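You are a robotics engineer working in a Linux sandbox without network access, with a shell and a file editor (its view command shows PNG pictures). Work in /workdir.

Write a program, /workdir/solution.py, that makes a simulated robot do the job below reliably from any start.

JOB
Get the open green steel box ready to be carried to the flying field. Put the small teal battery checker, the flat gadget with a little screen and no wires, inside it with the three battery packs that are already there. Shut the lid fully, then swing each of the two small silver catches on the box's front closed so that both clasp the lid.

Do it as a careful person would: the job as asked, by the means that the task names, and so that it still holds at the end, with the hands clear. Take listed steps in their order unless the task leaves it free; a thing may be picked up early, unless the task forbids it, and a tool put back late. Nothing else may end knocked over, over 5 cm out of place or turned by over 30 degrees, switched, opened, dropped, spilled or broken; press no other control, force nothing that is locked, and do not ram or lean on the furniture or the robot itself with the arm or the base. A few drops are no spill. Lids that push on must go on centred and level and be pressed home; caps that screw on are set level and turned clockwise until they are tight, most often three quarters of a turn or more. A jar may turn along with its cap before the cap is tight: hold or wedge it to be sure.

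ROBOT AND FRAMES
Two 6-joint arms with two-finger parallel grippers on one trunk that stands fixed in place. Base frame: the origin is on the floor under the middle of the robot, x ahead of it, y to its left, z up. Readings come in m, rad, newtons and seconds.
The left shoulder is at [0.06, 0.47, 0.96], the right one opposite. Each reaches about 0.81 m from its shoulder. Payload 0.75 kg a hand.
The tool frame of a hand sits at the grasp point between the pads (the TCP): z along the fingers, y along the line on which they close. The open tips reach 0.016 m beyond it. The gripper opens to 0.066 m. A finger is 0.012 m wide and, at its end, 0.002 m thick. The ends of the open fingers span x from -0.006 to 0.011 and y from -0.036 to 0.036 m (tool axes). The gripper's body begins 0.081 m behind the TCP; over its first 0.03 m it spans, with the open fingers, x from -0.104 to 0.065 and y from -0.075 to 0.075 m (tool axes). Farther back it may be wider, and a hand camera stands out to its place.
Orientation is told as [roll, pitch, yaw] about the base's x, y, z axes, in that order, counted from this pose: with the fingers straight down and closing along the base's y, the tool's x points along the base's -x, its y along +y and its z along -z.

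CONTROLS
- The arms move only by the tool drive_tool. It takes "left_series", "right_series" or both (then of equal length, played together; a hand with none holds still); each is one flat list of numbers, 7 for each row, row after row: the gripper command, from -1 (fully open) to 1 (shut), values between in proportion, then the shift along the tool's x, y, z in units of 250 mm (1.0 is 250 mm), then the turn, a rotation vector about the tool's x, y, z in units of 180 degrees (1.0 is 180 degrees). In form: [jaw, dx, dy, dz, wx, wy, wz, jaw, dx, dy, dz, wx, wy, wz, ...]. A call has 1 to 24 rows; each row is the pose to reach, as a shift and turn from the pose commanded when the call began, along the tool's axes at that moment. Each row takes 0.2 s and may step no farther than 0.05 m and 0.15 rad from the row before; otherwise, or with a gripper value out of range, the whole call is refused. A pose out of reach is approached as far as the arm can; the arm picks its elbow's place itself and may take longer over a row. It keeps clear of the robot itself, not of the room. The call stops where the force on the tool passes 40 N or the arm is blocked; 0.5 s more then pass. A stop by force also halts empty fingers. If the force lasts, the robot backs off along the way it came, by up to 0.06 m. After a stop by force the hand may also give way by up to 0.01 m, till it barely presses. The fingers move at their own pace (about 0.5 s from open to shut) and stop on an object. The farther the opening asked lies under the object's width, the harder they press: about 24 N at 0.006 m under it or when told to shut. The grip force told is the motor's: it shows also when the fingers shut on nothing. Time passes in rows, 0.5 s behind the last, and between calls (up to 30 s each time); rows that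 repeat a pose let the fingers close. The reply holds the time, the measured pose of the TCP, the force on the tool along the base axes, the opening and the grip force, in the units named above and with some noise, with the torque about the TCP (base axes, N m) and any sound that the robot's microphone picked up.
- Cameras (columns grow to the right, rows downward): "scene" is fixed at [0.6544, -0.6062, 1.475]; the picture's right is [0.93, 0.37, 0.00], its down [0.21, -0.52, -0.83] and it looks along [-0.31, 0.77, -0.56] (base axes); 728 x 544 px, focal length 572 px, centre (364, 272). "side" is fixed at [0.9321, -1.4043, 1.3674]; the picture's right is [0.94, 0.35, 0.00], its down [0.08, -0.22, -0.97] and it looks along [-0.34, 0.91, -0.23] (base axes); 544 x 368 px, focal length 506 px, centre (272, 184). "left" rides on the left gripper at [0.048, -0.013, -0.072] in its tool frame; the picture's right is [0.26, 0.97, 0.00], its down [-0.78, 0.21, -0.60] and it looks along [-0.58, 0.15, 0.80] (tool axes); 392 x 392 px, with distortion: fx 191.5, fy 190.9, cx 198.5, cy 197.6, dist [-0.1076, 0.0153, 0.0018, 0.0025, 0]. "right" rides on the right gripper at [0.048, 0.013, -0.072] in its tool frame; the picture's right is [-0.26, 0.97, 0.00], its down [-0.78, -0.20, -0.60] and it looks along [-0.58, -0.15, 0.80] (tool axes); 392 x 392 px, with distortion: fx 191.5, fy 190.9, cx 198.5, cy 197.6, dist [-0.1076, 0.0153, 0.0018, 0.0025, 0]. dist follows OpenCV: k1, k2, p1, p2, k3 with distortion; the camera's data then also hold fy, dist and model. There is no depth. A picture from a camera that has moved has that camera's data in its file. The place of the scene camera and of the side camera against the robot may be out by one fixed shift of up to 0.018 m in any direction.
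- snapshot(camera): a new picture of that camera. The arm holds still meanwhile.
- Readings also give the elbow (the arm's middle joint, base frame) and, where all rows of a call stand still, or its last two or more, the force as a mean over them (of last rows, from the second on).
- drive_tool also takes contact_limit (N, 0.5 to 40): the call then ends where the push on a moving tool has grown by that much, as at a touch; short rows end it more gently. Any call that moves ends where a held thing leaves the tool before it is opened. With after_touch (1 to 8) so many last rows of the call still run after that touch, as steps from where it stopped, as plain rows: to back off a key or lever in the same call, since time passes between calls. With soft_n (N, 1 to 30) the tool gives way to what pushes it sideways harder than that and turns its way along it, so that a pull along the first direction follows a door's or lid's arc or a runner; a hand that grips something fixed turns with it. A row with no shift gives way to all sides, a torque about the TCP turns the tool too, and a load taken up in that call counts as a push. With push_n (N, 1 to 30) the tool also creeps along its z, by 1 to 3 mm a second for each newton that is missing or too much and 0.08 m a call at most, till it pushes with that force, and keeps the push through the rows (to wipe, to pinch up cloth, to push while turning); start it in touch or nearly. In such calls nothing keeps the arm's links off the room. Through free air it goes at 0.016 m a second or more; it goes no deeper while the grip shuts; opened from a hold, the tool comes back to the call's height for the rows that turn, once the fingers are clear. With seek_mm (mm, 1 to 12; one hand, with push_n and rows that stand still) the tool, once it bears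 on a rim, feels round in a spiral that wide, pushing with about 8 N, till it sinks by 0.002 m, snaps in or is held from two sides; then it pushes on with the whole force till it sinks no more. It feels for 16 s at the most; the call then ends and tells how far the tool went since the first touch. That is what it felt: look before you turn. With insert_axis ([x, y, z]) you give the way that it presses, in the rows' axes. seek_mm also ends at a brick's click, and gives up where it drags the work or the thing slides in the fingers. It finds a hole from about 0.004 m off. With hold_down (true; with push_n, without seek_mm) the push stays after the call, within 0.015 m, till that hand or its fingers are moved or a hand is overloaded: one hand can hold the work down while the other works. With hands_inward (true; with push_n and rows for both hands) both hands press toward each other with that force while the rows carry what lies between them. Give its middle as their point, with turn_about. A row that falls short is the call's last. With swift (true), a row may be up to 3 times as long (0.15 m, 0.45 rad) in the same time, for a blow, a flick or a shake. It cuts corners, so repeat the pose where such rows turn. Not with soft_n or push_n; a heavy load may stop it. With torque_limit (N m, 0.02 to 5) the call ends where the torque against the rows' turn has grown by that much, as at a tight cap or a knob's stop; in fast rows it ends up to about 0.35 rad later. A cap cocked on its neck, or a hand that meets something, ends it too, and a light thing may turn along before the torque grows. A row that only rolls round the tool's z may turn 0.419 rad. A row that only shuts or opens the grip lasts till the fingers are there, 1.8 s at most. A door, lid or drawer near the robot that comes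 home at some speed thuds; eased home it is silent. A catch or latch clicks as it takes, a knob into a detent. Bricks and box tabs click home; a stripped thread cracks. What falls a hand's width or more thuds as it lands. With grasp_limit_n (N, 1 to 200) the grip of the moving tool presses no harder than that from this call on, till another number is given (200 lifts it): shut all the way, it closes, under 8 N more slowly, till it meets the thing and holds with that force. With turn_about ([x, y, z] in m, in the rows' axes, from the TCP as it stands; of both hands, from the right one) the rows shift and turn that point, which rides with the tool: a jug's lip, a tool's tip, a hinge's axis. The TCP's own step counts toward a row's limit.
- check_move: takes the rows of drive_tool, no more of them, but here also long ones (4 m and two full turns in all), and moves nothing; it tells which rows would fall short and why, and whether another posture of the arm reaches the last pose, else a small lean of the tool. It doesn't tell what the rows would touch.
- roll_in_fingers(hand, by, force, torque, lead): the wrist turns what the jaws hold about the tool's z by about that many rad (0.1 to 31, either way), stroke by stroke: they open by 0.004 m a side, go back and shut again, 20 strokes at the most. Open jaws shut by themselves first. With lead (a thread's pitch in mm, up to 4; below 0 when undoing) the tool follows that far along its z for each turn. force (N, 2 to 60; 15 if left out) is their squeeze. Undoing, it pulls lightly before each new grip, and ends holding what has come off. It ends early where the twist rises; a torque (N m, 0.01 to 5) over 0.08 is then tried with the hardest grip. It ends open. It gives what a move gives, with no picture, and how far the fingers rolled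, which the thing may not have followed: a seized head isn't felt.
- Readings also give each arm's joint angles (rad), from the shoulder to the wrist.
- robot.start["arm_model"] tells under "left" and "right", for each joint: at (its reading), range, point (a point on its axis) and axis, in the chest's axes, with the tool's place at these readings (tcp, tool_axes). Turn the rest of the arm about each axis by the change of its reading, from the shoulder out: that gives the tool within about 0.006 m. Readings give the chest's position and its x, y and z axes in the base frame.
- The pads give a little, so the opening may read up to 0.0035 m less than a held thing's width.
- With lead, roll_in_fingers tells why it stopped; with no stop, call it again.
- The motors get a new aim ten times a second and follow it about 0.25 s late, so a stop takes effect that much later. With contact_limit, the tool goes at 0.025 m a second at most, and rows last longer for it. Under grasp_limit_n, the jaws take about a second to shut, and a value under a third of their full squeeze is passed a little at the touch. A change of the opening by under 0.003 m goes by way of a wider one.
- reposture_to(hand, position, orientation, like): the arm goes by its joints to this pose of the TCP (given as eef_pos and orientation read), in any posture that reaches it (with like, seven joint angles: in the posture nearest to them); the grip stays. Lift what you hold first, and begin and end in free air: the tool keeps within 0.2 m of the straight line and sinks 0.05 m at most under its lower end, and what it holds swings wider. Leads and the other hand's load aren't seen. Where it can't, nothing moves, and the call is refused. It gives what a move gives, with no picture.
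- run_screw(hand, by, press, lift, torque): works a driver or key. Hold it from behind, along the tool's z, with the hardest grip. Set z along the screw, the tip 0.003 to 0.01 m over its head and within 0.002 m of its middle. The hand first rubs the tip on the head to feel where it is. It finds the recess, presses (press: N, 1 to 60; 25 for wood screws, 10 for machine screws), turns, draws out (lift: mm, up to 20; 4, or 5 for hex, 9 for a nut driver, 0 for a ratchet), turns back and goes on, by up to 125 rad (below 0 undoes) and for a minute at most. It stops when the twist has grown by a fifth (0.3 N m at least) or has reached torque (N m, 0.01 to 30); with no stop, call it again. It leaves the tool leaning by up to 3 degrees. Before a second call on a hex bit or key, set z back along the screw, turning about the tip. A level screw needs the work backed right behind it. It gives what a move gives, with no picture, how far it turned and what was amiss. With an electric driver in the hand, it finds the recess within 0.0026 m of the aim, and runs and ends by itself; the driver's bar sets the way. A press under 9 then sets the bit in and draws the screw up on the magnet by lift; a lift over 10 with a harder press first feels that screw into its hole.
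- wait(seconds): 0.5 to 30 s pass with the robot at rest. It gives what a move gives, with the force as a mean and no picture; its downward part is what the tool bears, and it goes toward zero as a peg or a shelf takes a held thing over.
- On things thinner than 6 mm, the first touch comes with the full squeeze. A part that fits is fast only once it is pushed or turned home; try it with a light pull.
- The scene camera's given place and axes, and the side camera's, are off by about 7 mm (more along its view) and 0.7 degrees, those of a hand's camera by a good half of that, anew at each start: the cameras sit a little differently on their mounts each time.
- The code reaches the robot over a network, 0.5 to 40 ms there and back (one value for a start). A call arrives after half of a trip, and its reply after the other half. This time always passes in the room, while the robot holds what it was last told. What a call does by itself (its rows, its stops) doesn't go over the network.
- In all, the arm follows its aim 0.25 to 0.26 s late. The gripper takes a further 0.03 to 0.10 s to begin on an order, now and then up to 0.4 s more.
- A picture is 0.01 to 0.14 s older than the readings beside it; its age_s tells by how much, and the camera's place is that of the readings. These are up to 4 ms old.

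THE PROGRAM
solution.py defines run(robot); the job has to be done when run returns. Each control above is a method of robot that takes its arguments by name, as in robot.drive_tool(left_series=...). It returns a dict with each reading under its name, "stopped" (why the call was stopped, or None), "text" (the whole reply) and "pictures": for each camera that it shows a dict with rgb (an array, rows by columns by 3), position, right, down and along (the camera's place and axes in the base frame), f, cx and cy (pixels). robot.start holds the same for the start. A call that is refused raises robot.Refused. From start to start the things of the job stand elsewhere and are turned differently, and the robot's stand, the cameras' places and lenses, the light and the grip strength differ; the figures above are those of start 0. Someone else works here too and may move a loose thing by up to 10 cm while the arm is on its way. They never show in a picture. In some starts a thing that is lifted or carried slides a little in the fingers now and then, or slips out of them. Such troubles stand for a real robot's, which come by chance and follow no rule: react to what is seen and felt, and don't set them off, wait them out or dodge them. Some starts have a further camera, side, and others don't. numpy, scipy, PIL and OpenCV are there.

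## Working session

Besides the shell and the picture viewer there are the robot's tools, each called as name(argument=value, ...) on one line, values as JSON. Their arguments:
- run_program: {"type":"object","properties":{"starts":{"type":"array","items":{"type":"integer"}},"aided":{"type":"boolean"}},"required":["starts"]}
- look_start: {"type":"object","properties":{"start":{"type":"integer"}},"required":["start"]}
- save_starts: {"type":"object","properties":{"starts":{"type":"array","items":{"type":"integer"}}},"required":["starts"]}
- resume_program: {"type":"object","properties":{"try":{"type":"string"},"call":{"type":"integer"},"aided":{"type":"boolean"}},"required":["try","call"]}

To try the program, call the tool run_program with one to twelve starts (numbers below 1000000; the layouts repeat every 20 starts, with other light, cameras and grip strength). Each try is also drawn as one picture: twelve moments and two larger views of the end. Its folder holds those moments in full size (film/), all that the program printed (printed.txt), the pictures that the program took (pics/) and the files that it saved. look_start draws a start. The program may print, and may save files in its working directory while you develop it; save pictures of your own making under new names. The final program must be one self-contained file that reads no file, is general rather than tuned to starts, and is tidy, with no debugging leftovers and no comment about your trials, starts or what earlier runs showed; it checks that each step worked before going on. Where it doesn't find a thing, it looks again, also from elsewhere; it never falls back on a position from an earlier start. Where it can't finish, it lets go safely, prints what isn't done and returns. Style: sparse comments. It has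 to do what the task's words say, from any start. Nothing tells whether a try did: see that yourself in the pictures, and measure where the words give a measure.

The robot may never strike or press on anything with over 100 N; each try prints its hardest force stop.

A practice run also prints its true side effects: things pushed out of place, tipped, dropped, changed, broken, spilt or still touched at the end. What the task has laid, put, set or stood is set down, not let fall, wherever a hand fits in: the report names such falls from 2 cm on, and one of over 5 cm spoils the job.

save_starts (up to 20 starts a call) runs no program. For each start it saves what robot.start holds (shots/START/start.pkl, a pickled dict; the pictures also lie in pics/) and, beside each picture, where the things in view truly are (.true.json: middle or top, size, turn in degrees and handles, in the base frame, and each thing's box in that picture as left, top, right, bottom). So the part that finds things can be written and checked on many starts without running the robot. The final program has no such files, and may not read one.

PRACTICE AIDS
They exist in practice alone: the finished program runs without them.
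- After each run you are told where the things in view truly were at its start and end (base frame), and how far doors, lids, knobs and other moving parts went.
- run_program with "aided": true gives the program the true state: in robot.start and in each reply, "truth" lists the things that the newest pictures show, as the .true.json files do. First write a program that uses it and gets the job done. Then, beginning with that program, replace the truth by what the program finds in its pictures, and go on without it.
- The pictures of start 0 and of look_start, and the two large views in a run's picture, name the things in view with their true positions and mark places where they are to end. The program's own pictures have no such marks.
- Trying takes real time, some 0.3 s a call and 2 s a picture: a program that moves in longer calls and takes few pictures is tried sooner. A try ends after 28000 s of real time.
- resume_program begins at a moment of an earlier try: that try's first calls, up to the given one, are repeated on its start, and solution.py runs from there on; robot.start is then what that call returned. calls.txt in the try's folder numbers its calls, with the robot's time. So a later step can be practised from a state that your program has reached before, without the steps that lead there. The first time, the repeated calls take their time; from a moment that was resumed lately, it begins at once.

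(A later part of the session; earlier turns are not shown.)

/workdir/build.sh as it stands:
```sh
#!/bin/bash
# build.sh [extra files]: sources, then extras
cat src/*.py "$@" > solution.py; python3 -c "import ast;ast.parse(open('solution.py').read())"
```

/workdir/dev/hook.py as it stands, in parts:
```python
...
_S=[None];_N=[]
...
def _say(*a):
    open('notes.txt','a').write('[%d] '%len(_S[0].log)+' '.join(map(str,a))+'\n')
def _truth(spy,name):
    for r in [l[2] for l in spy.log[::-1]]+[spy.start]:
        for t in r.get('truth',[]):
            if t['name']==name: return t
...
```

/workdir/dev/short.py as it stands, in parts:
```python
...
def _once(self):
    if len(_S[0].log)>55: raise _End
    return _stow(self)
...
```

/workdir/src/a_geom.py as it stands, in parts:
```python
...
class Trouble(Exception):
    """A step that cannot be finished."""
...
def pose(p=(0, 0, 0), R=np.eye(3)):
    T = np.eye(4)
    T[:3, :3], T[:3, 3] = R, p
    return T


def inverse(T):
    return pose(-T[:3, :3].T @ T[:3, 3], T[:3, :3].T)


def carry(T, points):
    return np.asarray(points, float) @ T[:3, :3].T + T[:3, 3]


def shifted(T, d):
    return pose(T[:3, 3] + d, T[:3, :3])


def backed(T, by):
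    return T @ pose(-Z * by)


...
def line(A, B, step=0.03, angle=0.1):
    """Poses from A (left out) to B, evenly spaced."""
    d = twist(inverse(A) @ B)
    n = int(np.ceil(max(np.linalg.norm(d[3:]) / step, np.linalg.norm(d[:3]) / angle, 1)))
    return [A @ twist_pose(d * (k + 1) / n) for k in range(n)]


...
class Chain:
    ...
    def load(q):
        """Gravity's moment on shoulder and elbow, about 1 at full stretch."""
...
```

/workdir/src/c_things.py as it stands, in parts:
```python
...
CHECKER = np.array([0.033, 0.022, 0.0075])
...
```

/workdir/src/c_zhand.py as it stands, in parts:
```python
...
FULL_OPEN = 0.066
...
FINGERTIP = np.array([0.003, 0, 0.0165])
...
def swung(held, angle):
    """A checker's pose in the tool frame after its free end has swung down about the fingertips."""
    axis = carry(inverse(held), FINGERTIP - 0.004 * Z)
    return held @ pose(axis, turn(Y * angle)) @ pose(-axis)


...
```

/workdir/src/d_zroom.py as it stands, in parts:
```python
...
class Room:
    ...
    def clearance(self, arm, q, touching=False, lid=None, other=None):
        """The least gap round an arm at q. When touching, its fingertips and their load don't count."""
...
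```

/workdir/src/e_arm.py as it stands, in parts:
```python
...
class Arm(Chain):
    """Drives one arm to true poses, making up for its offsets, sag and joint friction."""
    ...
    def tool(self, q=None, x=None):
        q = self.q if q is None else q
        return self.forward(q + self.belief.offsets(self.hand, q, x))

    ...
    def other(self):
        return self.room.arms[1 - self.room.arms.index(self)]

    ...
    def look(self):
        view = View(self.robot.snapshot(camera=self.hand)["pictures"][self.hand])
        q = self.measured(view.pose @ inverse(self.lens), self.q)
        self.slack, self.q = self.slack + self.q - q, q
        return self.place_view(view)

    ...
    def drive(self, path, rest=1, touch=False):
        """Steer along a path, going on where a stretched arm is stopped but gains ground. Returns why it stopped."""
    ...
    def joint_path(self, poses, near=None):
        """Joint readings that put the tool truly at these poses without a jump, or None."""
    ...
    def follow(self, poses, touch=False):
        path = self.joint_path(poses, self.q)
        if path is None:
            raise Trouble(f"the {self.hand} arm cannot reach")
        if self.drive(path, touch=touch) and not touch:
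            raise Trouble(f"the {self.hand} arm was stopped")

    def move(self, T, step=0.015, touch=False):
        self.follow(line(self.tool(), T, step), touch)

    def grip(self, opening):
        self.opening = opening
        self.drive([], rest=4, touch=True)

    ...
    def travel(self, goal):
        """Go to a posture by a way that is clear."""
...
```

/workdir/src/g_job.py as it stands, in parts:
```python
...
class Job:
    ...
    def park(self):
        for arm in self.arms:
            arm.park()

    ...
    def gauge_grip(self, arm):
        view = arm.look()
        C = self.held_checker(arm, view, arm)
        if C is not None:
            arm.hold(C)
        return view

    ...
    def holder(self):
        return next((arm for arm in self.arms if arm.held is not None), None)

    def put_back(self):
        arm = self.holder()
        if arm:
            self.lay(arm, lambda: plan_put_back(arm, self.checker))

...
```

run_program(starts=[48,42], aided=true)

```text
start 48: the program ran to its end; ended at 90 s after 55 calls; force stops 0; side effects: none; picture: runs/029_start48/film.png
truly, at the start (base frame, m): battery checker middle [0.523, -0.286, 0.761], turned -78.0 degrees; battery safety box middle [0.421, 0.033, 0.805], turned -95.0 degrees; safety box lid middle [0.539, 0.022, 0.952], turned to 105.0 degrees (shut 0.0, open 105.0); left box catch middle [0.33, 0.134, 0.823], turned to 60.0 degrees (shut 0.0, open 60.0); right box catch middle [0.314, -0.051, 0.823], turned to 60.0 degrees (shut 0.0, open 60.0); battery pack middle [0.411, 0.107, 0.77], turned -94.0 degrees; red battery wire middle [0.4, 0.031, 0.761]; black battery wire middle [0.41, 0.03, 0.761]; battery pack middle [0.452, 0.109, 0.765], turned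 -95.0 degrees; orange pack's plug middle [0.402, -0.014, 0.757], turned 176.0 degrees; red battery wire middle [0.441, 0.042, 0.761]; black battery wire middle [0.451, 0.041, 0.761]; purple pack's plug middle [0.442, -0.002, 0.757], turned 175.0 degrees
truly, at the end (base frame, m): battery checker middle [0.412, -0.071, 0.764], turned 175.0 degrees; battery safety box middle [0.421, 0.033, 0.805], turned -95.0 degrees; safety box lid middle [0.539, 0.022, 0.952], turned to 105.0 degrees (shut 0.0, open 105.0); left box catch middle [0.33, 0.135, 0.823], turned to 60.0 degrees (shut 0.0, open 60.0); right box catch middle [0.314, -0.051, 0.823], turned to 60.0 degrees (shut 0.0, open 60.0)
truly, parts that move: safety box lid turns from 0 (shut) to 105 (open) degrees: 105 at the start, 105 to 105 on the way, 105 at the end; left box catch turns from 0 (shut) to 60 (open) degrees: 60 at the start, 60 to 60 on the way, 60 at the end; right box catch turns from 0 (shut) to 60 (open) degrees: 60 at the start, 60 to 60 on the way, 60 at the end; pitch stick turns from -25 (shut) to 25 (open) degrees: 0 at the start, 0 to 0 on the way, 0 at the end; pitch stick gimbal turns from -22 (shut) to 22 (open) degrees: -0 at the start, -0 to -0 on the way, -0 at the end; throttle stick turns from -25 (shut) to 25 (open) degrees: -25 at the start, -25 to -25 on the way, -25 at the end
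The checker is in the box; lid and catches are shut.

start 42: the program ran to its end; ended at 170 s after 86 calls; force stops 0; side effects: none; picture: runs/029_start42/film.png
truly, at the start (base frame, m): battery checker middle [0.663, -0.228, 0.761], turned -66.0 degrees; battery safety box middle [0.471, 0.154, 0.805], turned -36.0 degrees; safety box lid middle [0.54, 0.25, 0.952], turned to 105.0 degrees (shut 0.0, open 105.0); left box catch middle [0.337, 0.128, 0.823], turned to 60.0 degrees (shut 0.0, open 60.0); right box catch middle [0.489, 0.019, 0.823], turned to 60.0 degrees (shut 0.0, open 60.0); battery pack middle [0.402, 0.183, 0.77], turned -35.0 degrees; battery pack middle [0.421, 0.22, 0.765], turned -36.0 degrees; battery pack middle [0.44, 0.256, 0.765], turned -37.0 degrees; red battery wire middle [0.462, 0.135, 0.761]; black battery wire middle [0.468, 0.144, 0.761]; red battery wire middle [0.473, 0.176, 0.761]; black battery wire middle [0.479, 0.184, 0.761]; red battery wire middle [0.487, 0.215, 0.761]; black battery wire middle [0.493, 0.223, 0.761]; orange pack's plug middle [0.501, 0.114, 0.757], turned -125.0 degrees; purple pack's plug middle [0.512, 0.154, 0.757], turned -126.0 degrees
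truly, at the end (base frame, m): battery checker middle [0.555, 0.094, 0.764], turned 55.0 degrees; battery safety box middle [0.471, 0.154, 0.805], turned -36.0 degrees; safety box lid middle [0.54, 0.25, 0.952], turned to 105.0 degrees (shut 0.0, open 105.0); left box catch middle [0.337, 0.128, 0.823], turned to 60.0 degrees (shut 0.0, open 60.0); right box catch middle [0.489, 0.019, 0.823], turned to 60.0 degrees (shut 0.0, open 60.0); yellow propeller middle [0.415, 0.57, 0.784], turned -45.0 degrees; rear right motor middle [0.427, 0.565, 0.772], turned to -0.0 degrees (shut 0.0, open 360.0); front battery strap middle [0.505, 0.621, 0.796], turned to 0.0 degrees (shut -20.0, open 20.0); pink propeller middle [0.543, 0.516, 0.784], turned -45.0 degrees; rear battery strap middle [0.48, 0.65, 0.786], turned to 0.0 degrees (shut -20.0, open 20.0); front right motor middle [0.554, 0.527, 0.772], turned to -0.0 degrees (shut 0.0, open 360.0); carton lid middle [0.296, 0.793, 0.844], turned to -0.0 degrees (shut 0.0, open 150.0); battery pack middle [0.44, 0.256, 0.765], turned -37.0 degrees; racing drone middle [0.494, 0.638, 0.782], turned 73.0 degrees
truly, parts that move: safety box lid turns from 0 (shut) to 105 (open) degrees: 105 at the start, 105 to 105 on the way, 105 at the end; left box catch turns from 0 (shut) to 60 (open) degrees: 60 at the start, 60 to 60 on the way, 60 at the end; right box catch turns from 0 (shut) to 60 (open) degrees: 60 at the start, 60 to 60 on the way, 60 at the end; rear right motor turns from 0 (shut) to 360 (open) degrees: -0 at the start, -0 to -0 on the way, -0 at the end; front battery strap turns from -20 (shut) to 20 (open) degrees: 0 at the start, 0 to 0 on the way, 0 at the end; rear battery strap turns from -20 (shut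) to 20 (open) degrees: 0 at the start, 0 to 0 on the way, 0 at the end; front right motor turns from 0 (shut) to 360 (open) degrees: -0 at the start, -0 to -0 on the way, -0 at the end; carton lid turns from 0 (shut) to 150 (open) degrees: -0 at the start, -0 to -0 on the way, -0 at the end
The checker is in the box; lid and catches are shut.
```

```bash
cd /workdir && for r in runs/029*; do grep -v " box \|miss \[" $r/notes.txt | cut -c1-200; echo; done
```

```text
[10] lying 0.90 53 [ 667.4 -229.8  753.0] yaw 23 ([0.663, -0.228, 0.761], -66.0, 0)
[10] lying 0.90 53 [ 667.3 -229.8  753.1] yaw 23 ([0.663, -0.228, 0.761], -66.0, 0)
[20] pick ('6.1', array([-58.3,   5.1, 160.2]))
[23] lying 0.86 97 [ 661.7 -228.5  751.0] yaw 24 ([0.663, -0.228, 0.761], -66.0, 0)
[23] lying 0.84 95 [ 661.7 -228.5  750.8] yaw 24 ([0.663, -0.228, 0.761], -66.0, 0)
[25] lying 0.88 121 [ 662.0 -229.6  755.4] yaw 23 ([0.663, -0.228, 0.761], -66.0, 0)
[25] lying 0.82 113 [ 662.0 -229.7  755.5] yaw 23 ([0.663, -0.228, 0.761], -66.0, 0)
[26] at right [-2.5  1.3  1.8 -0.0 -0.3 -0.2] [-5.9, -3.3, 6.3]
[27] gripped right 0.0437 24.6
[29] held 0.86 104 [ 661.3 -226.8  802.1] yaw 28 change [ -5.0 -35.8  87.6   1.9   1.9  -0.7] ([0.662, -0.226, 0.809], -61.0, 1)
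[29] handover ('1.7', array([ 46.6,   0.0, 173.9]))
[31] held 0.85 104 [475.9  75.2 919.7] yaw 75 change [35.1 11.7 -3.6 -0.0  0.3  1.0] ([0.476, 0.077, 0.925], -14.0, 2)
[33] held 1.00 65 [473.6  75.6 917.2] yaw 75 change [ -8.2  19.6 -10.0  -0.1   2.2  -2.6] ([0.476, 0.077, 0.925], -14.0, 2)
[34] at left [11.2  4.9 -7.5  4.4 -0.3  5.2] [6.2, -2.3, 6.3]
[35] held 0.94 82 [473.7  75.2 917.6] yaw 76 change [-11.0   7.5  15.2  -0.5   2.1  -2.2] ([0.476, 0.077, 0.924], -14.0, 2)
[36] at left [ 1.7 -1.0 -2.2 -0.1  0.3  0.6] [4.5, -2.6, 6.9]
[37] gripped left 0.043 25.2
[42] held 0.99 101 [472.7  76.6 914.0] yaw -104 change [-2.8  3.0 -5.9 -0.0  0.1  0.4] ([0.474, 0.077, 0.92], -14.0, 2)
[47] LOOSEN 0 0.043 ([0.556, 0.092, 0.925], 2)
[50] LOOSEN 1 0.043 ([0.558, 0.09, 0.931], 2)
[53] LOOSEN 2 0.043 ([0.559, 0.09, 0.934], 1)
[56] LOOSEN 3 0.043 ([0.559, 0.089, 0.935], 1)
[59] LOOSEN 4 0.043 ([0.558, 0.089, 0.935], 1)
[62] LOOSEN 5 0.043 ([0.557, 0.089, 0.938], 1)
[65] LOOSEN 6 0.043 ([0.559, 0.089, 0.94], 1)
[68] LOOSEN 7 0.043 ([0.558, 0.09, 0.939], 1)
[70] held 0.95 96 [559.0  92.3 897.3] yaw -34 change [31.6 86.6 26.0  0.7  0.4 -2.6] ([0.56, 0.094, 0.904], 55.0, 2)
[76] held 0.87 89 [554.8  87.8 893.4] yaw -36 change [-21.0  63.8  -9.1   0.5  -0.2  -1.8] ([0.556, 0.09, 0.9], 54.0, 10)
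[79] at left [ 0.9  6.0 -4.8  1.8 -0.3  1.3] [-2.4, 3.1, 5.3]
[84] lying 1.00 58 [555.1  92.9 758.2] yaw 145 ([0.555, 0.094, 0.764], 55.0, 0)
[84] lying 1.00 58 [555.1  92.9 758.2] yaw -35 ([0.555, 0.094, 0.764], 55.0, 0)

[9] lying 0.92 54 [ 529.3 -284.8  754.2] yaw 12 ([0.523, -0.286, 0.761], -78.0, 0)
[9] lying 0.92 54 [ 529.4 -284.8  754.1] yaw 12 ([0.523, -0.286, 0.761], -78.0, 0)
[9] pick ('0.4', array([0.0, 0.0, 0.0]))
[11] lying 0.92 78 [ 528.5 -285.3  754.5] yaw 12 ([0.523, -0.286, 0.761], -78.0, 0)
[11] lying 0.92 78 [ 528.6 -285.3  754.5] yaw 12 ([0.523, -0.286, 0.761], -78.0, 0)
[13] lying 0.93 111 [ 528.2 -285.5  755.7] yaw 12 ([0.523, -0.286, 0.761], -78.0, 0)
[13] lying 0.93 111 [ 528.3 -285.5  755.6] yaw 12 ([0.523, -0.286, 0.761], -78.0, 0)
[14] at right [-2.2  0.9 -6.4  0.3 -0.2  0.0] [2.1, -0.1, 5.6]
[15] gripped right 0.0428 33.2
[17] held 0.86 87 [ 527.6 -285.7  807.0] yaw 12 change [ 5.1  9.6  3.3 -0.4  0.3  1.1] ([0.523, -0.286, 0.812], -78.0, 0)
[23] LOOSEN 0 0.0428 ([0.413, -0.068, 0.929], 3)
[26] LOOSEN 1 0.0428 ([0.413, -0.068, 0.928], 3)
[29] LOOSEN 2 0.0428 ([0.413, -0.068, 0.931], 3)
[32] LOOSEN 3 0.0428 ([0.413, -0.069, 0.929], 3)
[35] LOOSEN 4 0.0428 ([0.414, -0.068, 0.936], 3)
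[38] LOOSEN 5 0.0428 ([0.413, -0.068, 0.933], 3)
[41] LOOSEN 6 0.0428 ([0.414, -0.068, 0.936], 4)
[44] LOOSEN 7 0.0428 ([0.414, -0.067, 0.936], 4)
[46] held 0.86 89 [418.0 -69.7 908.9] yaw -96 change [ 3.6 69.4 -7.0 -1.2 -0.4 -0.0] ([0.414, -0.071, 0.912], 174.0, 3)
[49] at right [-3.9  4.3  1.3  0.7  0.5 -1.4] [3.3, 5.5, 8.8]
[54] lying 1.00 77 [414.7 -70.4 763.3] yaw 84 ([0.412, -0.071, 0.764], 175.0, 0)
[54] lying 0.42 25 [ 296.2 -124.6  757.2] yaw 174 ([0.412, -0.071, 0.764], 175.0, 0)
[54] lying 0.62 48 [416.2 -55.2 762.9] yaw -95 ([0.412, -0.071, 0.764], 175.0, 0)
```

```bash
cd /workdir && cat > dev/pivot.py <<'E'

def _swing(arm,want):
    """with both hands on the checker, turn one about its pads"""
    T,held=arm.tool(),arm.held
    for a in np.radians(np.arange(want,15,-10)):
        poses=[T@held@inverse(swung(held,b)) for b in np.linspace(0,a,int(a/0.06)+1)[1:]]
        path=arm.joint_path(poses,arm.q)
        if path and min(q[4] for q in path)>-9 and min(arm.room.clearance(arm,q,True) for q in path)>0.004:
            arm.drive(path,touch=True);_say('SWING',arm.hand,np.degrees(a));return
    _say('NO SWING')
_hold=Arm.hold;_once=[];_job=[]
def _h(self,C):
    first=self.held is None;_hold(self,C)
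    if first and self.other.held is not None and not _once:
        _once.append(1)
        if _WHO=='taker': _swing(self,_WANT)
        else:
            giver=self.other;_swing(giver,_WANT);self.held=None;self.grip(FULL_OPEN);self.move(backed(self.tool(),0.06));self.park()
            _job[0].gauge_grip(giver);_job[0].put_back();raise Trouble('injected')
Arm.hold=_h
_init=Job.__init__
def _i(self,robot):
    global _WHO,_WANT
    _init(self,robot);_job.append(self)
    key=round(_truth(_S[0],'battery safety box')['centre'][0]*1000)
    _WHO,_WANT=_CASES[key%len(_CASES)];_say('CASE',_WHO,_WANT)
Job.__init__=_i
Job.shut_lid=lambda self:True
Job.close_catch=lambda self,side:True
_CASES=[('taker',70)]
E
./build.sh dev/hook.py dev/pivot.py
```

```text
(no output)
```

run_program(starts=[42,47], aided=true)

```text
start 42: the program ran to its end; ended at 125 s after 54 calls; force stops 0; side effects: none; picture: runs/030_start42/film.png
truly, at the start (base frame, m): battery checker middle [0.663, -0.228, 0.761], turned -66.0 degrees; battery safety box middle [0.471, 0.154, 0.805], turned -36.0 degrees; safety box lid middle [0.54, 0.25, 0.952], turned to 105.0 degrees (shut 0.0, open 105.0); left box catch middle [0.337, 0.128, 0.823], turned to 60.0 degrees (shut 0.0, open 60.0); right box catch middle [0.489, 0.019, 0.823], turned to 60.0 degrees (shut 0.0, open 60.0); battery pack middle [0.402, 0.183, 0.77], turned -35.0 degrees; battery pack middle [0.421, 0.22, 0.765], turned -36.0 degrees; battery pack middle [0.44, 0.256, 0.765], turned -37.0 degrees; red battery wire middle [0.462, 0.135, 0.761]; black battery wire middle [0.468, 0.144, 0.761]; red battery wire middle [0.473, 0.176, 0.761]; black battery wire middle [0.479, 0.184, 0.761]; red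 battery wire middle [0.487, 0.215, 0.761]; black battery wire middle [0.493, 0.223, 0.761]; orange pack's plug middle [0.501, 0.114, 0.757], turned -125.0 degrees; purple pack's plug middle [0.512, 0.154, 0.757], turned -126.0 degrees
truly, at the end (base frame, m): battery checker middle [0.557, 0.094, 0.764], turned 55.0 degrees; battery safety box middle [0.471, 0.154, 0.805], turned -36.0 degrees; safety box lid middle [0.54, 0.25, 0.952], turned to 105.0 degrees (shut 0.0, open 105.0); left box catch middle [0.338, 0.127, 0.823], turned to 60.0 degrees (shut 0.0, open 60.0); right box catch middle [0.489, 0.019, 0.823], turned to 60.0 degrees (shut 0.0, open 60.0); yellow propeller middle [0.415, 0.57, 0.784], turned -45.0 degrees; rear right motor middle [0.427, 0.565, 0.772], turned to -0.0 degrees (shut 0.0, open 360.0); front battery strap middle [0.505, 0.621, 0.796], turned to 0.0 degrees (shut -20.0, open 20.0); pink propeller middle [0.543, 0.516, 0.784], turned -45.0 degrees; rear battery strap middle [0.48, 0.65, 0.786], turned to 0.0 degrees (shut -20.0, open 20.0); front right motor middle [0.554, 0.527, 0.772], turned to -0.0 degrees (shut 0.0, open 360.0); carton lid middle [0.296, 0.793, 0.844], turned to -0.0 degrees (shut 0.0, open 150.0); battery pack middle [0.44, 0.257, 0.765], turned -37.0 degrees; racing drone middle [0.494, 0.638, 0.782], turned 73.0 degrees
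truly, parts that move: safety box lid turns from 0 (shut) to 105 (open) degrees: 105 at the start, 105 to 105 on the way, 105 at the end; left box catch turns from 0 (shut) to 60 (open) degrees: 60 at the start, 60 to 60 on the way, 60 at the end; right box catch turns from 0 (shut) to 60 (open) degrees: 60 at the start, 60 to 60 on the way, 60 at the end; rear right motor turns from 0 (shut) to 360 (open) degrees: -0 at the start, -0 to -0 on the way, -0 at the end; front battery strap turns from -20 (shut) to 20 (open) degrees: 0 at the start, 0 to 0 on the way, 0 at the end; rear battery strap turns from -20 (shut) to 20 (open) degrees: 0 at the start, 0 to 0 on the way, 0 at the end; front right motor turns from 0 (shut) to 360 (open) degrees: -0 at the start, -0 to -0 on the way, -0 at the end; carton lid turns from 0 (shut) to 150 (open) degrees: -0 at the start, -0 to -0 on the way, -0 at the end
The checker is in the box; lid and catches are shut.

start 47: the program ran to its end; ended at 133 s after 61 calls; force stops 0; side effects: none; picture: runs/030_start47/film.png
truly, at the start (base frame, m): battery checker middle [0.723, -0.213, 0.761], turned 176.0 degrees; battery safety box middle [0.502, 0.113, 0.805], turned -45.0 degrees; safety box lid middle [0.585, 0.197, 0.952], turned to 105.0 degrees (shut 0.0, open 105.0); left box catch middle [0.366, 0.109, 0.823], turned to 60.0 degrees (shut 0.0, open 60.0); right box catch middle [0.498, -0.023, 0.823], turned to 60.0 degrees (shut 0.0, open 60.0); battery pack middle [0.438, 0.153, 0.77], turned -44.0 degrees; battery pack middle [0.463, 0.186, 0.765], turned -45.0 degrees
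truly, at the end (base frame, m): battery checker middle [0.578, 0.038, 0.764], turned -135.0 degrees; battery safety box middle [0.502, 0.113, 0.805], turned -45.0 degrees; safety box lid middle [0.585, 0.197, 0.952], turned to 105.0 degrees (shut 0.0, open 105.0); left box catch middle [0.366, 0.109, 0.823], turned to 60.0 degrees (shut 0.0, open 60.0); right box catch middle [0.498, -0.023, 0.823], turned to 60.0 degrees (shut 0.0, open 60.0); yellow propeller middle [0.415, 0.57, 0.784], turned -45.0 degrees; rear right motor middle [0.427, 0.565, 0.772], turned to -0.0 degrees (shut 0.0, open 360.0); front battery strap middle [0.505, 0.621, 0.796], turned to 0.0 degrees (shut -20.0, open 20.0); pink propeller middle [0.543, 0.516, 0.784], turned -45.0 degrees; rear battery strap middle [0.48, 0.65, 0.786], turned to 0.0 degrees (shut -20.0, open 20.0); front right motor middle [0.554, 0.527, 0.772], turned to -0.0 degrees (shut 0.0, open 360.0); carton lid middle [0.296, 0.793, 0.844], turned to -0.0 degrees (shut 0.0, open 150.0); racing drone middle [0.494, 0.638, 0.782], turned 73.0 degrees
truly, parts that move: safety box lid turns from 0 (shut) to 105 (open) degrees: 105 at the start, 105 to 105 on the way, 105 at the end; left box catch turns from 0 (shut) to 60 (open) degrees: 60 at the start, 60 to 60 on the way, 60 at the end; right box catch turns from 0 (shut) to 60 (open) degrees: 60 at the start, 60 to 60 on the way, 60 at the end; rear right motor turns from 0 (shut) to 360 (open) degrees: -0 at the start, -0 to -0 on the way, -0 at the end; front battery strap turns from -20 (shut) to 20 (open) degrees: 0 at the start, 0 to 0 on the way, 0 at the end; rear battery strap turns from -20 (shut) to 20 (open) degrees: 0 at the start, 0 to 0 on the way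, 0 at the end; front right motor turns from 0 (shut) to 360 (open) degrees: -0 at the start, -0 to -0 on the way, -0 at the end; carton lid turns from 0 (shut) to 150 (open) degrees: -0 at the start, -0 to -0 on the way, -0 at the end
The checker is in the box; lid and catches are shut.
```

```bash
cd /workdir && for r in runs/030*; do sed -n '/gripped left/,$p' $r/notes.txt | grep -v " box \|miss \["  | cut -c1-200; echo; done
```

```text
[37] gripped left 0.043 25.3
[37] NO SWING
[42] held 1.00 102 [473.5  75.4 916.2] yaw -105 change [-14.4  -4.1 -10.8   0.8   0.6   0.6] ([0.476, 0.077, 0.921], -14.0, 2)
[44] held 0.97 97 [556.5  91.4 898.3] yaw -36 change [38.6  0.7 12.2  1.2  0.2 -0.7] ([0.557, 0.094, 0.904], 55.0, 2)
[47] at left [-0.2 -2.8 -9.2 -1.1  0.6  0.8] [-13.9, 13.2, 8.5]
[52] lying 1.00 58 [555.3  92.4 758.9] yaw 145 ([0.557, 0.094, 0.764], 55.0, 0)
[52] lying 1.00 58 [555.3  92.4 758.9] yaw -35 ([0.557, 0.094, 0.764], 55.0, 0)

[44] gripped left 0.0429 22.8
[45] SWING left 20.0
[49] held 0.89 81 [498.7  43.3 912.0] yaw -88 change [  6.6 262.1   4.5  -2.9   0.7  -4.5] ([0.496, 0.038, 0.916], -179.0, 7)
[51] held 0.90 81 [578.5  41.4 906.0] yaw -45 change [ 7.7  5.4 -2.1  0.4  0.2 -0.6] ([0.576, 0.037, 0.909], -135.0, 14)
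[54] at left [ -9.1 -15.0  -0.6  -6.6   2.6  -2.2] [1.7, -0.5, 7.4]
[59] lying 1.00 77 [580.6  42.7 761.1] yaw 134 ([0.578, 0.038, 0.764], -135.0, 0)
[59] lying 1.00 77 [580.6  42.7 761.2] yaw -46 ([0.578, 0.038, 0.764], -135.0, 0)
```

```bash
cd /workdir && cat > dev/pivot.py <<'E'

def _poke(holder,pusher,want):
    """the other hand's shut fingertips push the free end down"""
    T,held=holder.tool(),holder.held;R=pusher.tool()[:3,:3]
    def at(a,up): return pose(carry(T@swung(held,a),(0.022,0.015,CHECKER[2]+up))-R@FINGERTIP,R)
    pusher.move(shifted(pusher.tool(),0.035*Z));pusher.grip(0.002);pusher.move(at(0,0.02))
    poses=line(pusher.tool(),at(0,0),0.006)+[at(a,-0.002) for a in np.linspace(0,np.radians(want),int(want/7)+1)]
    pusher.follow(poses,touch=True);pusher.move(backed(pusher.tool(),0.05));pusher.grip(FULL_OPEN)
    t=[t for t in _S[0].snapshot(camera=pusher.hand).get('truth',[]) if t['name']=='battery checker'];_say('POKED',t and t[0]['tilt'])
_once=[];_job=[];_park=Arm.park;_look=Job.held_checker
def _p(self):
    if _WHO=='taker' and self.other.held is not None and _job[0].busy2 and not _once:
        _once.append(1);_poke(self.other,self,_WANT)
    _park(self)
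Arm.park=_p
def _l(self,arm,view,holder):
    if arm is not holder:
        self.busy2=True
        if _WHO!='taker' and not _once:
            _once.append(1);_poke(holder,arm,_WANT)
            if _WHO=='back':
                arm.park();self.gauge_grip(holder);self.put_back();raise Trouble('injected')
            arm.travel(_PL[0].path[0]);view=arm.look()
    return _look(self,arm,view,holder)
Job.held_checker=_l
_PL=[None];_ph=plan_handover
def plan_handover(g):
    _PL[0]=_ph(g);return _PL[0]
_init=Job.__init__
def _i(self,robot):
    global _WHO,_WANT
    _init(self,robot);_job.append(self);self.busy2=False
    key=round(_truth(_S[0],'battery safety box')['centre'][0]*1000)
    _WHO,_WANT=_CASES.get(key,_CASES[0]);_say('CASE',_WHO,_WANT)
Job.__init__=_i
Job.shut_lid=lambda self:True
Job.close_catch=lambda self,side:True
_CASES={0:('taker',75),471:('back',70)}
E
./build.sh dev/hook.py dev/pivot.py
```

```text
(no output)
```

run_program(starts=[42,47], aided=true)

```text
start 42: the program ran to its end; ended at 209 s after 93 calls; force stops 0; side effects: none; picture: runs/031_start42/film.png
truly, at the start (base frame, m): battery checker middle [0.663, -0.228, 0.761], turned -66.0 degrees; battery safety box middle [0.471, 0.154, 0.805], turned -36.0 degrees; safety box lid middle [0.54, 0.25, 0.952], turned to 105.0 degrees (shut 0.0, open 105.0); left box catch middle [0.337, 0.128, 0.823], turned to 60.0 degrees (shut 0.0, open 60.0); right box catch middle [0.489, 0.019, 0.823], turned to 60.0 degrees (shut 0.0, open 60.0); battery pack middle [0.402, 0.183, 0.77], turned -35.0 degrees; battery pack middle [0.421, 0.22, 0.765], turned -36.0 degrees; battery pack middle [0.44, 0.256, 0.765], turned -37.0 degrees; red battery wire middle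 [0.462, 0.135, 0.761]; black battery wire middle [0.468, 0.144, 0.761]; red battery wire middle [0.473, 0.176, 0.761]; black battery wire middle [0.479, 0.184, 0.761]; red battery wire middle [0.487, 0.215, 0.761]; black battery wire middle [0.493, 0.223, 0.761]; orange pack's plug middle [0.501, 0.114, 0.757], turned -125.0 degrees; purple pack's plug middle [0.512, 0.154, 0.757], turned -126.0 degrees
truly, at the end (base frame, m): battery checker middle [0.554, 0.093, 0.764], turned 55.0 degrees; battery safety box middle [0.471, 0.154, 0.805], turned -36.0 degrees; safety box lid middle [0.54, 0.25, 0.952], turned to 105.0 degrees (shut 0.0, open 105.0); left box catch middle [0.337, 0.128, 0.823], turned to 60.0 degrees (shut 0.0, open 60.0); right box catch middle [0.489, 0.019, 0.823], turned to 60.0 degrees (shut 0.0, open 60.0); yellow propeller middle [0.415, 0.57, 0.784], turned -45.0 degrees; rear right motor middle [0.427, 0.565, 0.772], turned to -0.0 degrees (shut 0.0, open 360.0); front battery strap middle [0.505, 0.621, 0.796], turned to 0.0 degrees (shut -20.0, open 20.0); pink propeller middle [0.543, 0.516, 0.784], turned -45.0 degrees; rear battery strap middle [0.48, 0.65, 0.786], turned to 0.0 degrees (shut -20.0, open 20.0); front right motor middle [0.554, 0.527, 0.772], turned to -0.0 degrees (shut 0.0, open 360.0); battery pack middle [0.44, 0.256, 0.765], turned -37.0 degrees; carton lid middle [0.296, 0.793, 0.844], turned to -0.0 degrees (shut 0.0, open 150.0)
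truly, parts that move: safety box lid turns from 0 (shut) to 105 (open) degrees: 105 at the start, 105 to 105 on the way, 105 at the end; left box catch turns from 0 (shut) to 60 (open) degrees: 60 at the start, 60 to 60 on the way, 60 at the end; right box catch turns from 0 (shut) to 60 (open) degrees: 60 at the start, 60 to 60 on the way, 60 at the end; rear right motor turns from 0 (shut) to 360 (open) degrees: -0 at the start, -0 to -0 on the way, -0 at the end; front battery strap turns from -20 (shut) to 20 (open) degrees: 0 at the start, 0 to 0 on the way, 0 at the end; rear battery strap turns from -20 (shut) to 20 (open) degrees: 0 at the start, 0 to 0 on the way, 0 at the end; front right motor turns from 0 (shut) to 360 (open) degrees: -0 at the start, -0 to -0 on the way, -0 at the end; carton lid turns from 0 (shut) to 150 (open) degrees: -0 at the start, -0 to -0 on the way, -0 at the end
Trouble: injected.
The checker is in the box; lid and catches are shut.

start 47: the program ran to its end; ended at 144 s after 67 calls; force stops 0; side effects: none; picture: runs/031_start47/film.png
truly, at the start (base frame, m): battery checker middle [0.723, -0.213, 0.761], turned 176.0 degrees; battery safety box middle [0.502, 0.113, 0.805], turned -45.0 degrees; safety box lid middle [0.585, 0.197, 0.952], turned to 105.0 degrees (shut 0.0, open 105.0); left box catch middle [0.366, 0.109, 0.823], turned to 60.0 degrees (shut 0.0, open 60.0); right box catch middle [0.498, -0.023, 0.823], turned to 60.0 degrees (shut 0.0, open 60.0); battery pack middle [0.438, 0.153, 0.77], turned -44.0 degrees; battery pack middle [0.463, 0.186, 0.765], turned -45.0 degrees
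truly, at the end (base frame, m): battery checker middle [0.571, 0.043, 0.764], turned -135.0 degrees; battery safety box middle [0.502, 0.113, 0.805], turned -45.0 degrees; safety box lid middle [0.585, 0.197, 0.952], turned to 105.0 degrees (shut 0.0, open 105.0); left box catch middle [0.366, 0.109, 0.823], turned to 60.0 degrees (shut 0.0, open 60.0); right box catch middle [0.498, -0.023, 0.823], turned to 60.0 degrees (shut 0.0, open 60.0); yellow propeller middle [0.415, 0.57, 0.784], turned -45.0 degrees; rear right motor middle [0.427, 0.565, 0.772], turned to -0.0 degrees (shut 0.0, open 360.0); front battery strap middle [0.505, 0.621, 0.796], turned to 0.0 degrees (shut -20.0, open 20.0); rear battery strap middle [0.48, 0.65, 0.786], turned to 0.0 degrees (shut -20.0, open 20.0); pink propeller middle [0.543, 0.516, 0.784], turned -45.0 degrees; front right motor middle [0.554, 0.527, 0.772], turned to -0.0 degrees (shut 0.0, open 360.0); carton lid middle [0.296, 0.793, 0.844], turned to -0.0 degrees (shut 0.0, open 150.0)
truly, parts that move: safety box lid turns from 0 (shut) to 105 (open) degrees: 105 at the start, 105 to 105 on the way, 105 at the end; left box catch turns from 0 (shut) to 60 (open) degrees: 60 at the start, 60 to 60 on the way, 60 at the end; right box catch turns from 0 (shut) to 60 (open) degrees: 60 at the start, 60 to 60 on the way, 60 at the end; rear right motor turns from 0 (shut) to 360 (open) degrees: -0 at the start, -0 to -0 on the way, -0 at the end; front battery strap turns from -20 (shut) to 20 (open) degrees: 0 at the start, 0 to 0 on the way, 0 at the end; rear battery strap turns from -20 (shut) to 20 (open) degrees: 0 at the start, 0 to 0 on the way, 0 at the end; front right motor turns from 0 (shut) to 360 (open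) degrees: -0 at the start, -0 to -0 on the way, -0 at the end; carton lid turns from 0 (shut) to 150 (open) degrees: -0 at the start, -0 to -0 on the way, -0 at the end
The checker is in the box; lid and catches are shut.
```

```bash
cd /workdir && for r in runs/031*; do sed -n '/handover/,$p' $r/notes.txt | grep -v " box \|miss \["  | cut -c1-200; echo; done
```

```text
[29] handover ('1.6', array([ 54.1,   0.0, 171.7]))
[31] held 0.88 108 [474.4  75.4 918.3] yaw 75 change [28.8  9.5 -4.7 -0.1  0.2  1.1] ([0.474, 0.077, 0.923], -14.0, 3)
[40] POKED 46
[43] held 0.88 71 [471.1  68.7 897.5] yaw 79 change [-19.1 796.3  30.1  -7.5   0.4 -14.3] ([0.472, 0.072, 0.9], -12.0, 46)
[45] held 0.89 70 [ 674.3 -218.3  913.8] yaw 44 change [-12.9 -11.7   0.8   2.6  -0.4  -2.0] ([0.676, -0.216, 0.92], -46.0, 43)
[48] at right [-8.2 13.6  6.6  5.6  4.1 -3.2] [3.6, -0.5, 8.5]
[50] trouble injected
[53] lying 0.93 71 [ 666.5 -231.1  754.5] yaw 42 ([0.665, -0.232, 0.761], -47.0, 0)
[53] lying 0.93 71 [ 666.6 -231.1  754.4] yaw 42 ([0.665, -0.232, 0.761], -47.0, 0)
[53] pick ('5.4', array([  61.6,    0.0, -169.1]))
[56] lying 0.93 74 [ 665.9 -230.8  752.7] yaw 43 ([0.665, -0.232, 0.761], -47.0, 0)
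[56] lying 0.90 72 [ 665.9 -230.8  752.6] yaw 43 ([0.665, -0.232, 0.761], -47.0, 0)
[58] lying 0.84 111 [ 664.9 -231.6  753.4] yaw 43 ([0.665, -0.232, 0.761], -47.0, 0)
[58] lying 0.84 111 [ 664.9 -231.6  753.4] yaw 43 ([0.665, -0.232, 0.761], -47.0, 0)
[59] at right [-0.6  1.3  1.8  0.8 -0.8 -1.2] [2.9, 1.0, 6.9]
[60] gripped right 0.043 24.9
[62] held 0.92 110 [ 665.1 -230.2  802.5] yaw 42 change [  4.7 -34.8 -21.2   0.6   1.5   1.7] ([0.665, -0.23, 0.809], -48.0, 0)
[62] handover ('1.6', array([ 54.1,   0.0, 171.7]))
[64] held 0.86 102 [479.0  74.4 920.5] yaw 75 change [29.3 12.4 -1.2 -0.5  0.6 -1.3] ([0.479, 0.076, 0.926], -14.0, 6)
[66] held 0.97 62 [476.5  74.9 920.1] yaw 75 change [-15.4  95.3  -5.4  -0.1   2.5  -0.4] ([0.479, 0.077, 0.926], -14.0, 6)
[67] at left [-1.5  5.7 -9.2  1.9  0.8 -0.1] [4.7, -2.8, 6.2]
[68] held 0.97 77 [476.7  74.0 920.4] yaw 75 change [-26.8  70.5  -1.4  -0.9   2.1  -0.1] ([0.479, 0.077, 0.926], -14.0, 6)
[69] at left [ 3.4 -4.8 -0.5  1.0 -0.3 -0.8] [4.6, -0.1, 5.5]
[70] gripped left 0.043 24.8
[75] held 0.99 98 [475.9  74.8 917.2] yaw -105 change [ 5.2 -5.8  4.7  0.8  0.1  0.5] ([0.478, 0.077, 0.922], -14.0, 5)
[77] held 0.91 90 [554.6  92.0 906.4] yaw -34 change [25.2 25.6 20.4 -0.3  0.2 -0.6] ([0.555, 0.093, 0.912], 55.0, 7)
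[83] held 0.77 75 [555.9  88.4 904.4] yaw -36 change [ -9.7  70.9 -13.0   1.5  -0.1  -2.3] ([0.556, 0.09, 0.911], 54.0, 11)
[86] at left [ 3.1  2.5  0.4  1.1 -1.8  1.5] [-0.1, -1.4, 4.5]
[91] lying 1.00 58 [553.6  92.8 758.9] yaw 144 ([0.554, 0.093, 0.764], 55.0, 0)
[91] lying 1.00 58 [553.6  92.8 758.9] yaw -36 ([0.554, 0.093, 0.764], 55.0, 0)

[36] handover ('1.1', array([ 54.1,   0.0, 171.7]))
[38] held 0.91 89 [500.1  37.8 918.7] yaw 88 change [  8.4 183.9 -28.3  -0.8  -0.2  -0.5] ([0.498, 0.036, 0.921], 179.0, 7)
[40] held 0.91 59 [500.2  41.0 916.9] yaw 89 change [  5.6 -84.1   4.3   3.5  -0.1  -1.2] ([0.498, 0.036, 0.919], 179.0, 7)
[41] at left [-7.0  5.5 -4.9  0.3  3.3 -0.8] [4.1, -2.6, 6.2]
[42] held 0.89 72 [500.2  38.9 915.0] yaw 90 change [ -9.0 -61.3  32.5   1.8  -0.2  -3.4] ([0.497, 0.035, 0.919], 179.0, 7)
[43] at left [ 5.6 -4.7  2.2 -2.0  0.3 -0.7] [3.6, -1.8, 5.5]
[44] gripped left 0.0429 22.9
[53] POKED 41
[55] held 0.99 112 [497.9  45.6 891.7] yaw -89 change [ 16.3 825.7  15.8  -8.1   1.6 -14.4] ([0.495, 0.04, 0.894], -180.0, 41)
[57] held 0.99 112 [581.7  36.4 920.8] yaw -45 change [-6.3 -7.8 -4.7  0.4 -0.3  0.1] ([0.578, 0.031, 0.923], -135.0, 47)
[60] at left [ -9.9 -19.4  -1.2  -7.6   1.8  -2.3] [3.4, -3.0, 8.2]
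[65] lying 1.00 77 [574.0  48.8 760.9] yaw 134 ([0.571, 0.043, 0.764], -135.0, 0)
[65] lying 1.00 77 [574.0  48.8 760.9] yaw -46 ([0.571, 0.043, 0.764], -135.0, 0)
```

```bash
cd /workdir && python3 - <<'E'
s=open('dev/pivot.py').read()
s=s.replace("[at(a,-0.002) for a in np.linspace(0,np.radians(want),int(want/7)+1)]","[at(a,-0.002-0.006*min(a,1)) for a in np.linspace(0,np.radians(want),int(want/7)+1)]")
s=s.replace("(0.022,0.015,CHECKER[2]+up)","(0.02,0.013,CHECKER[2]+up)")
s=s.replace("_CASES={0:('taker',75),471:('back',70)}","_CASES={0:('taker',95),427:('giver',95),402:('back',95)}")
open('dev/pivot.py','w').write(s)
E
./build.sh dev/hook.py dev/pivot.py; python3 - <<'E'
import glob,json
for i in range(20):
    for f in glob.glob(f'/workdir/shots/{i}/pics/*scene*.true.json'):
        t=json.load(open(f));t=t if isinstance(t,list) else t.get('things',t)
        print(i,[(x['centre'],x['yaw']) for x in t if x['name'] in('battery safety box','battery checker')])
E
```

```text
0 [([0.631, -0.071, 0.761], 0.0), ([0.461, 0.102, 0.805], -52.0)]
1 [([0.429, -0.525, 0.761], -176.0), ([0.338, -0.291, 0.805], -83.0)]
2 [([0.663, -0.228, 0.761], -66.0), ([0.471, 0.154, 0.805], -36.0)]
3 [([0.669, -0.15, 0.761], -71.0), ([0.411, 0.141, 0.805], -40.0)]
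4 [([0.677, -0.236, 0.761], -144.0), ([0.427, 0.11, 0.805], -39.0)]
5 [([0.632, -0.257, 0.761], 85.0), ([0.402, 0.144, 0.805], -37.0)]
6 [([0.656, -0.16, 0.761], -42.0), ([0.502, 0.042, 0.805], -45.0)]
7 [([0.723, -0.213, 0.761], 176.0), ([0.502, 0.113, 0.805], -45.0)]
8 [([0.523, -0.286, 0.761], -78.0), ([0.421, 0.033, 0.805], -95.0)]
9 [([0.654, -0.161, 0.761], -123.0), ([0.424, 0.163, 0.805], -47.0)]
10 [([0.501, -0.341, 0.761], 50.0), ([0.445, 0.005, 0.805], -91.0)]
11 [([0.422, -0.558, 0.761], 125.0), ([0.363, -0.142, 0.805], -92.0)]
12 [([0.463, -0.26, 0.761], 171.0), ([0.424, 0.05, 0.805], -93.0)]
13 [([0.615, -0.11, 0.761], 133.0), ([0.436, 0.205, 0.805], -47.0)]
14 [([0.66, -0.136, 0.761], 153.0), ([0.472, 0.078, 0.805], -51.0)]
15 [([0.506, -0.173, 0.761], -132.0), ([0.406, 0.06, 0.805], -84.0)]
16 [([0.605, -0.074, 0.761], -161.0), ([0.467, 0.078, 0.805], -45.0)]
17 [([0.626, -0.186, 0.761], 124.0), ([0.416, 0.098, 0.805], -42.0)]
18 [([0.483, -0.316, 0.761], 133.0), ([0.433, 0.034, 0.805], -86.0)]
19 [([0.613, -0.187, 0.761], -87.0), ([0.411, 0.129, 0.805], -51.0)]
```

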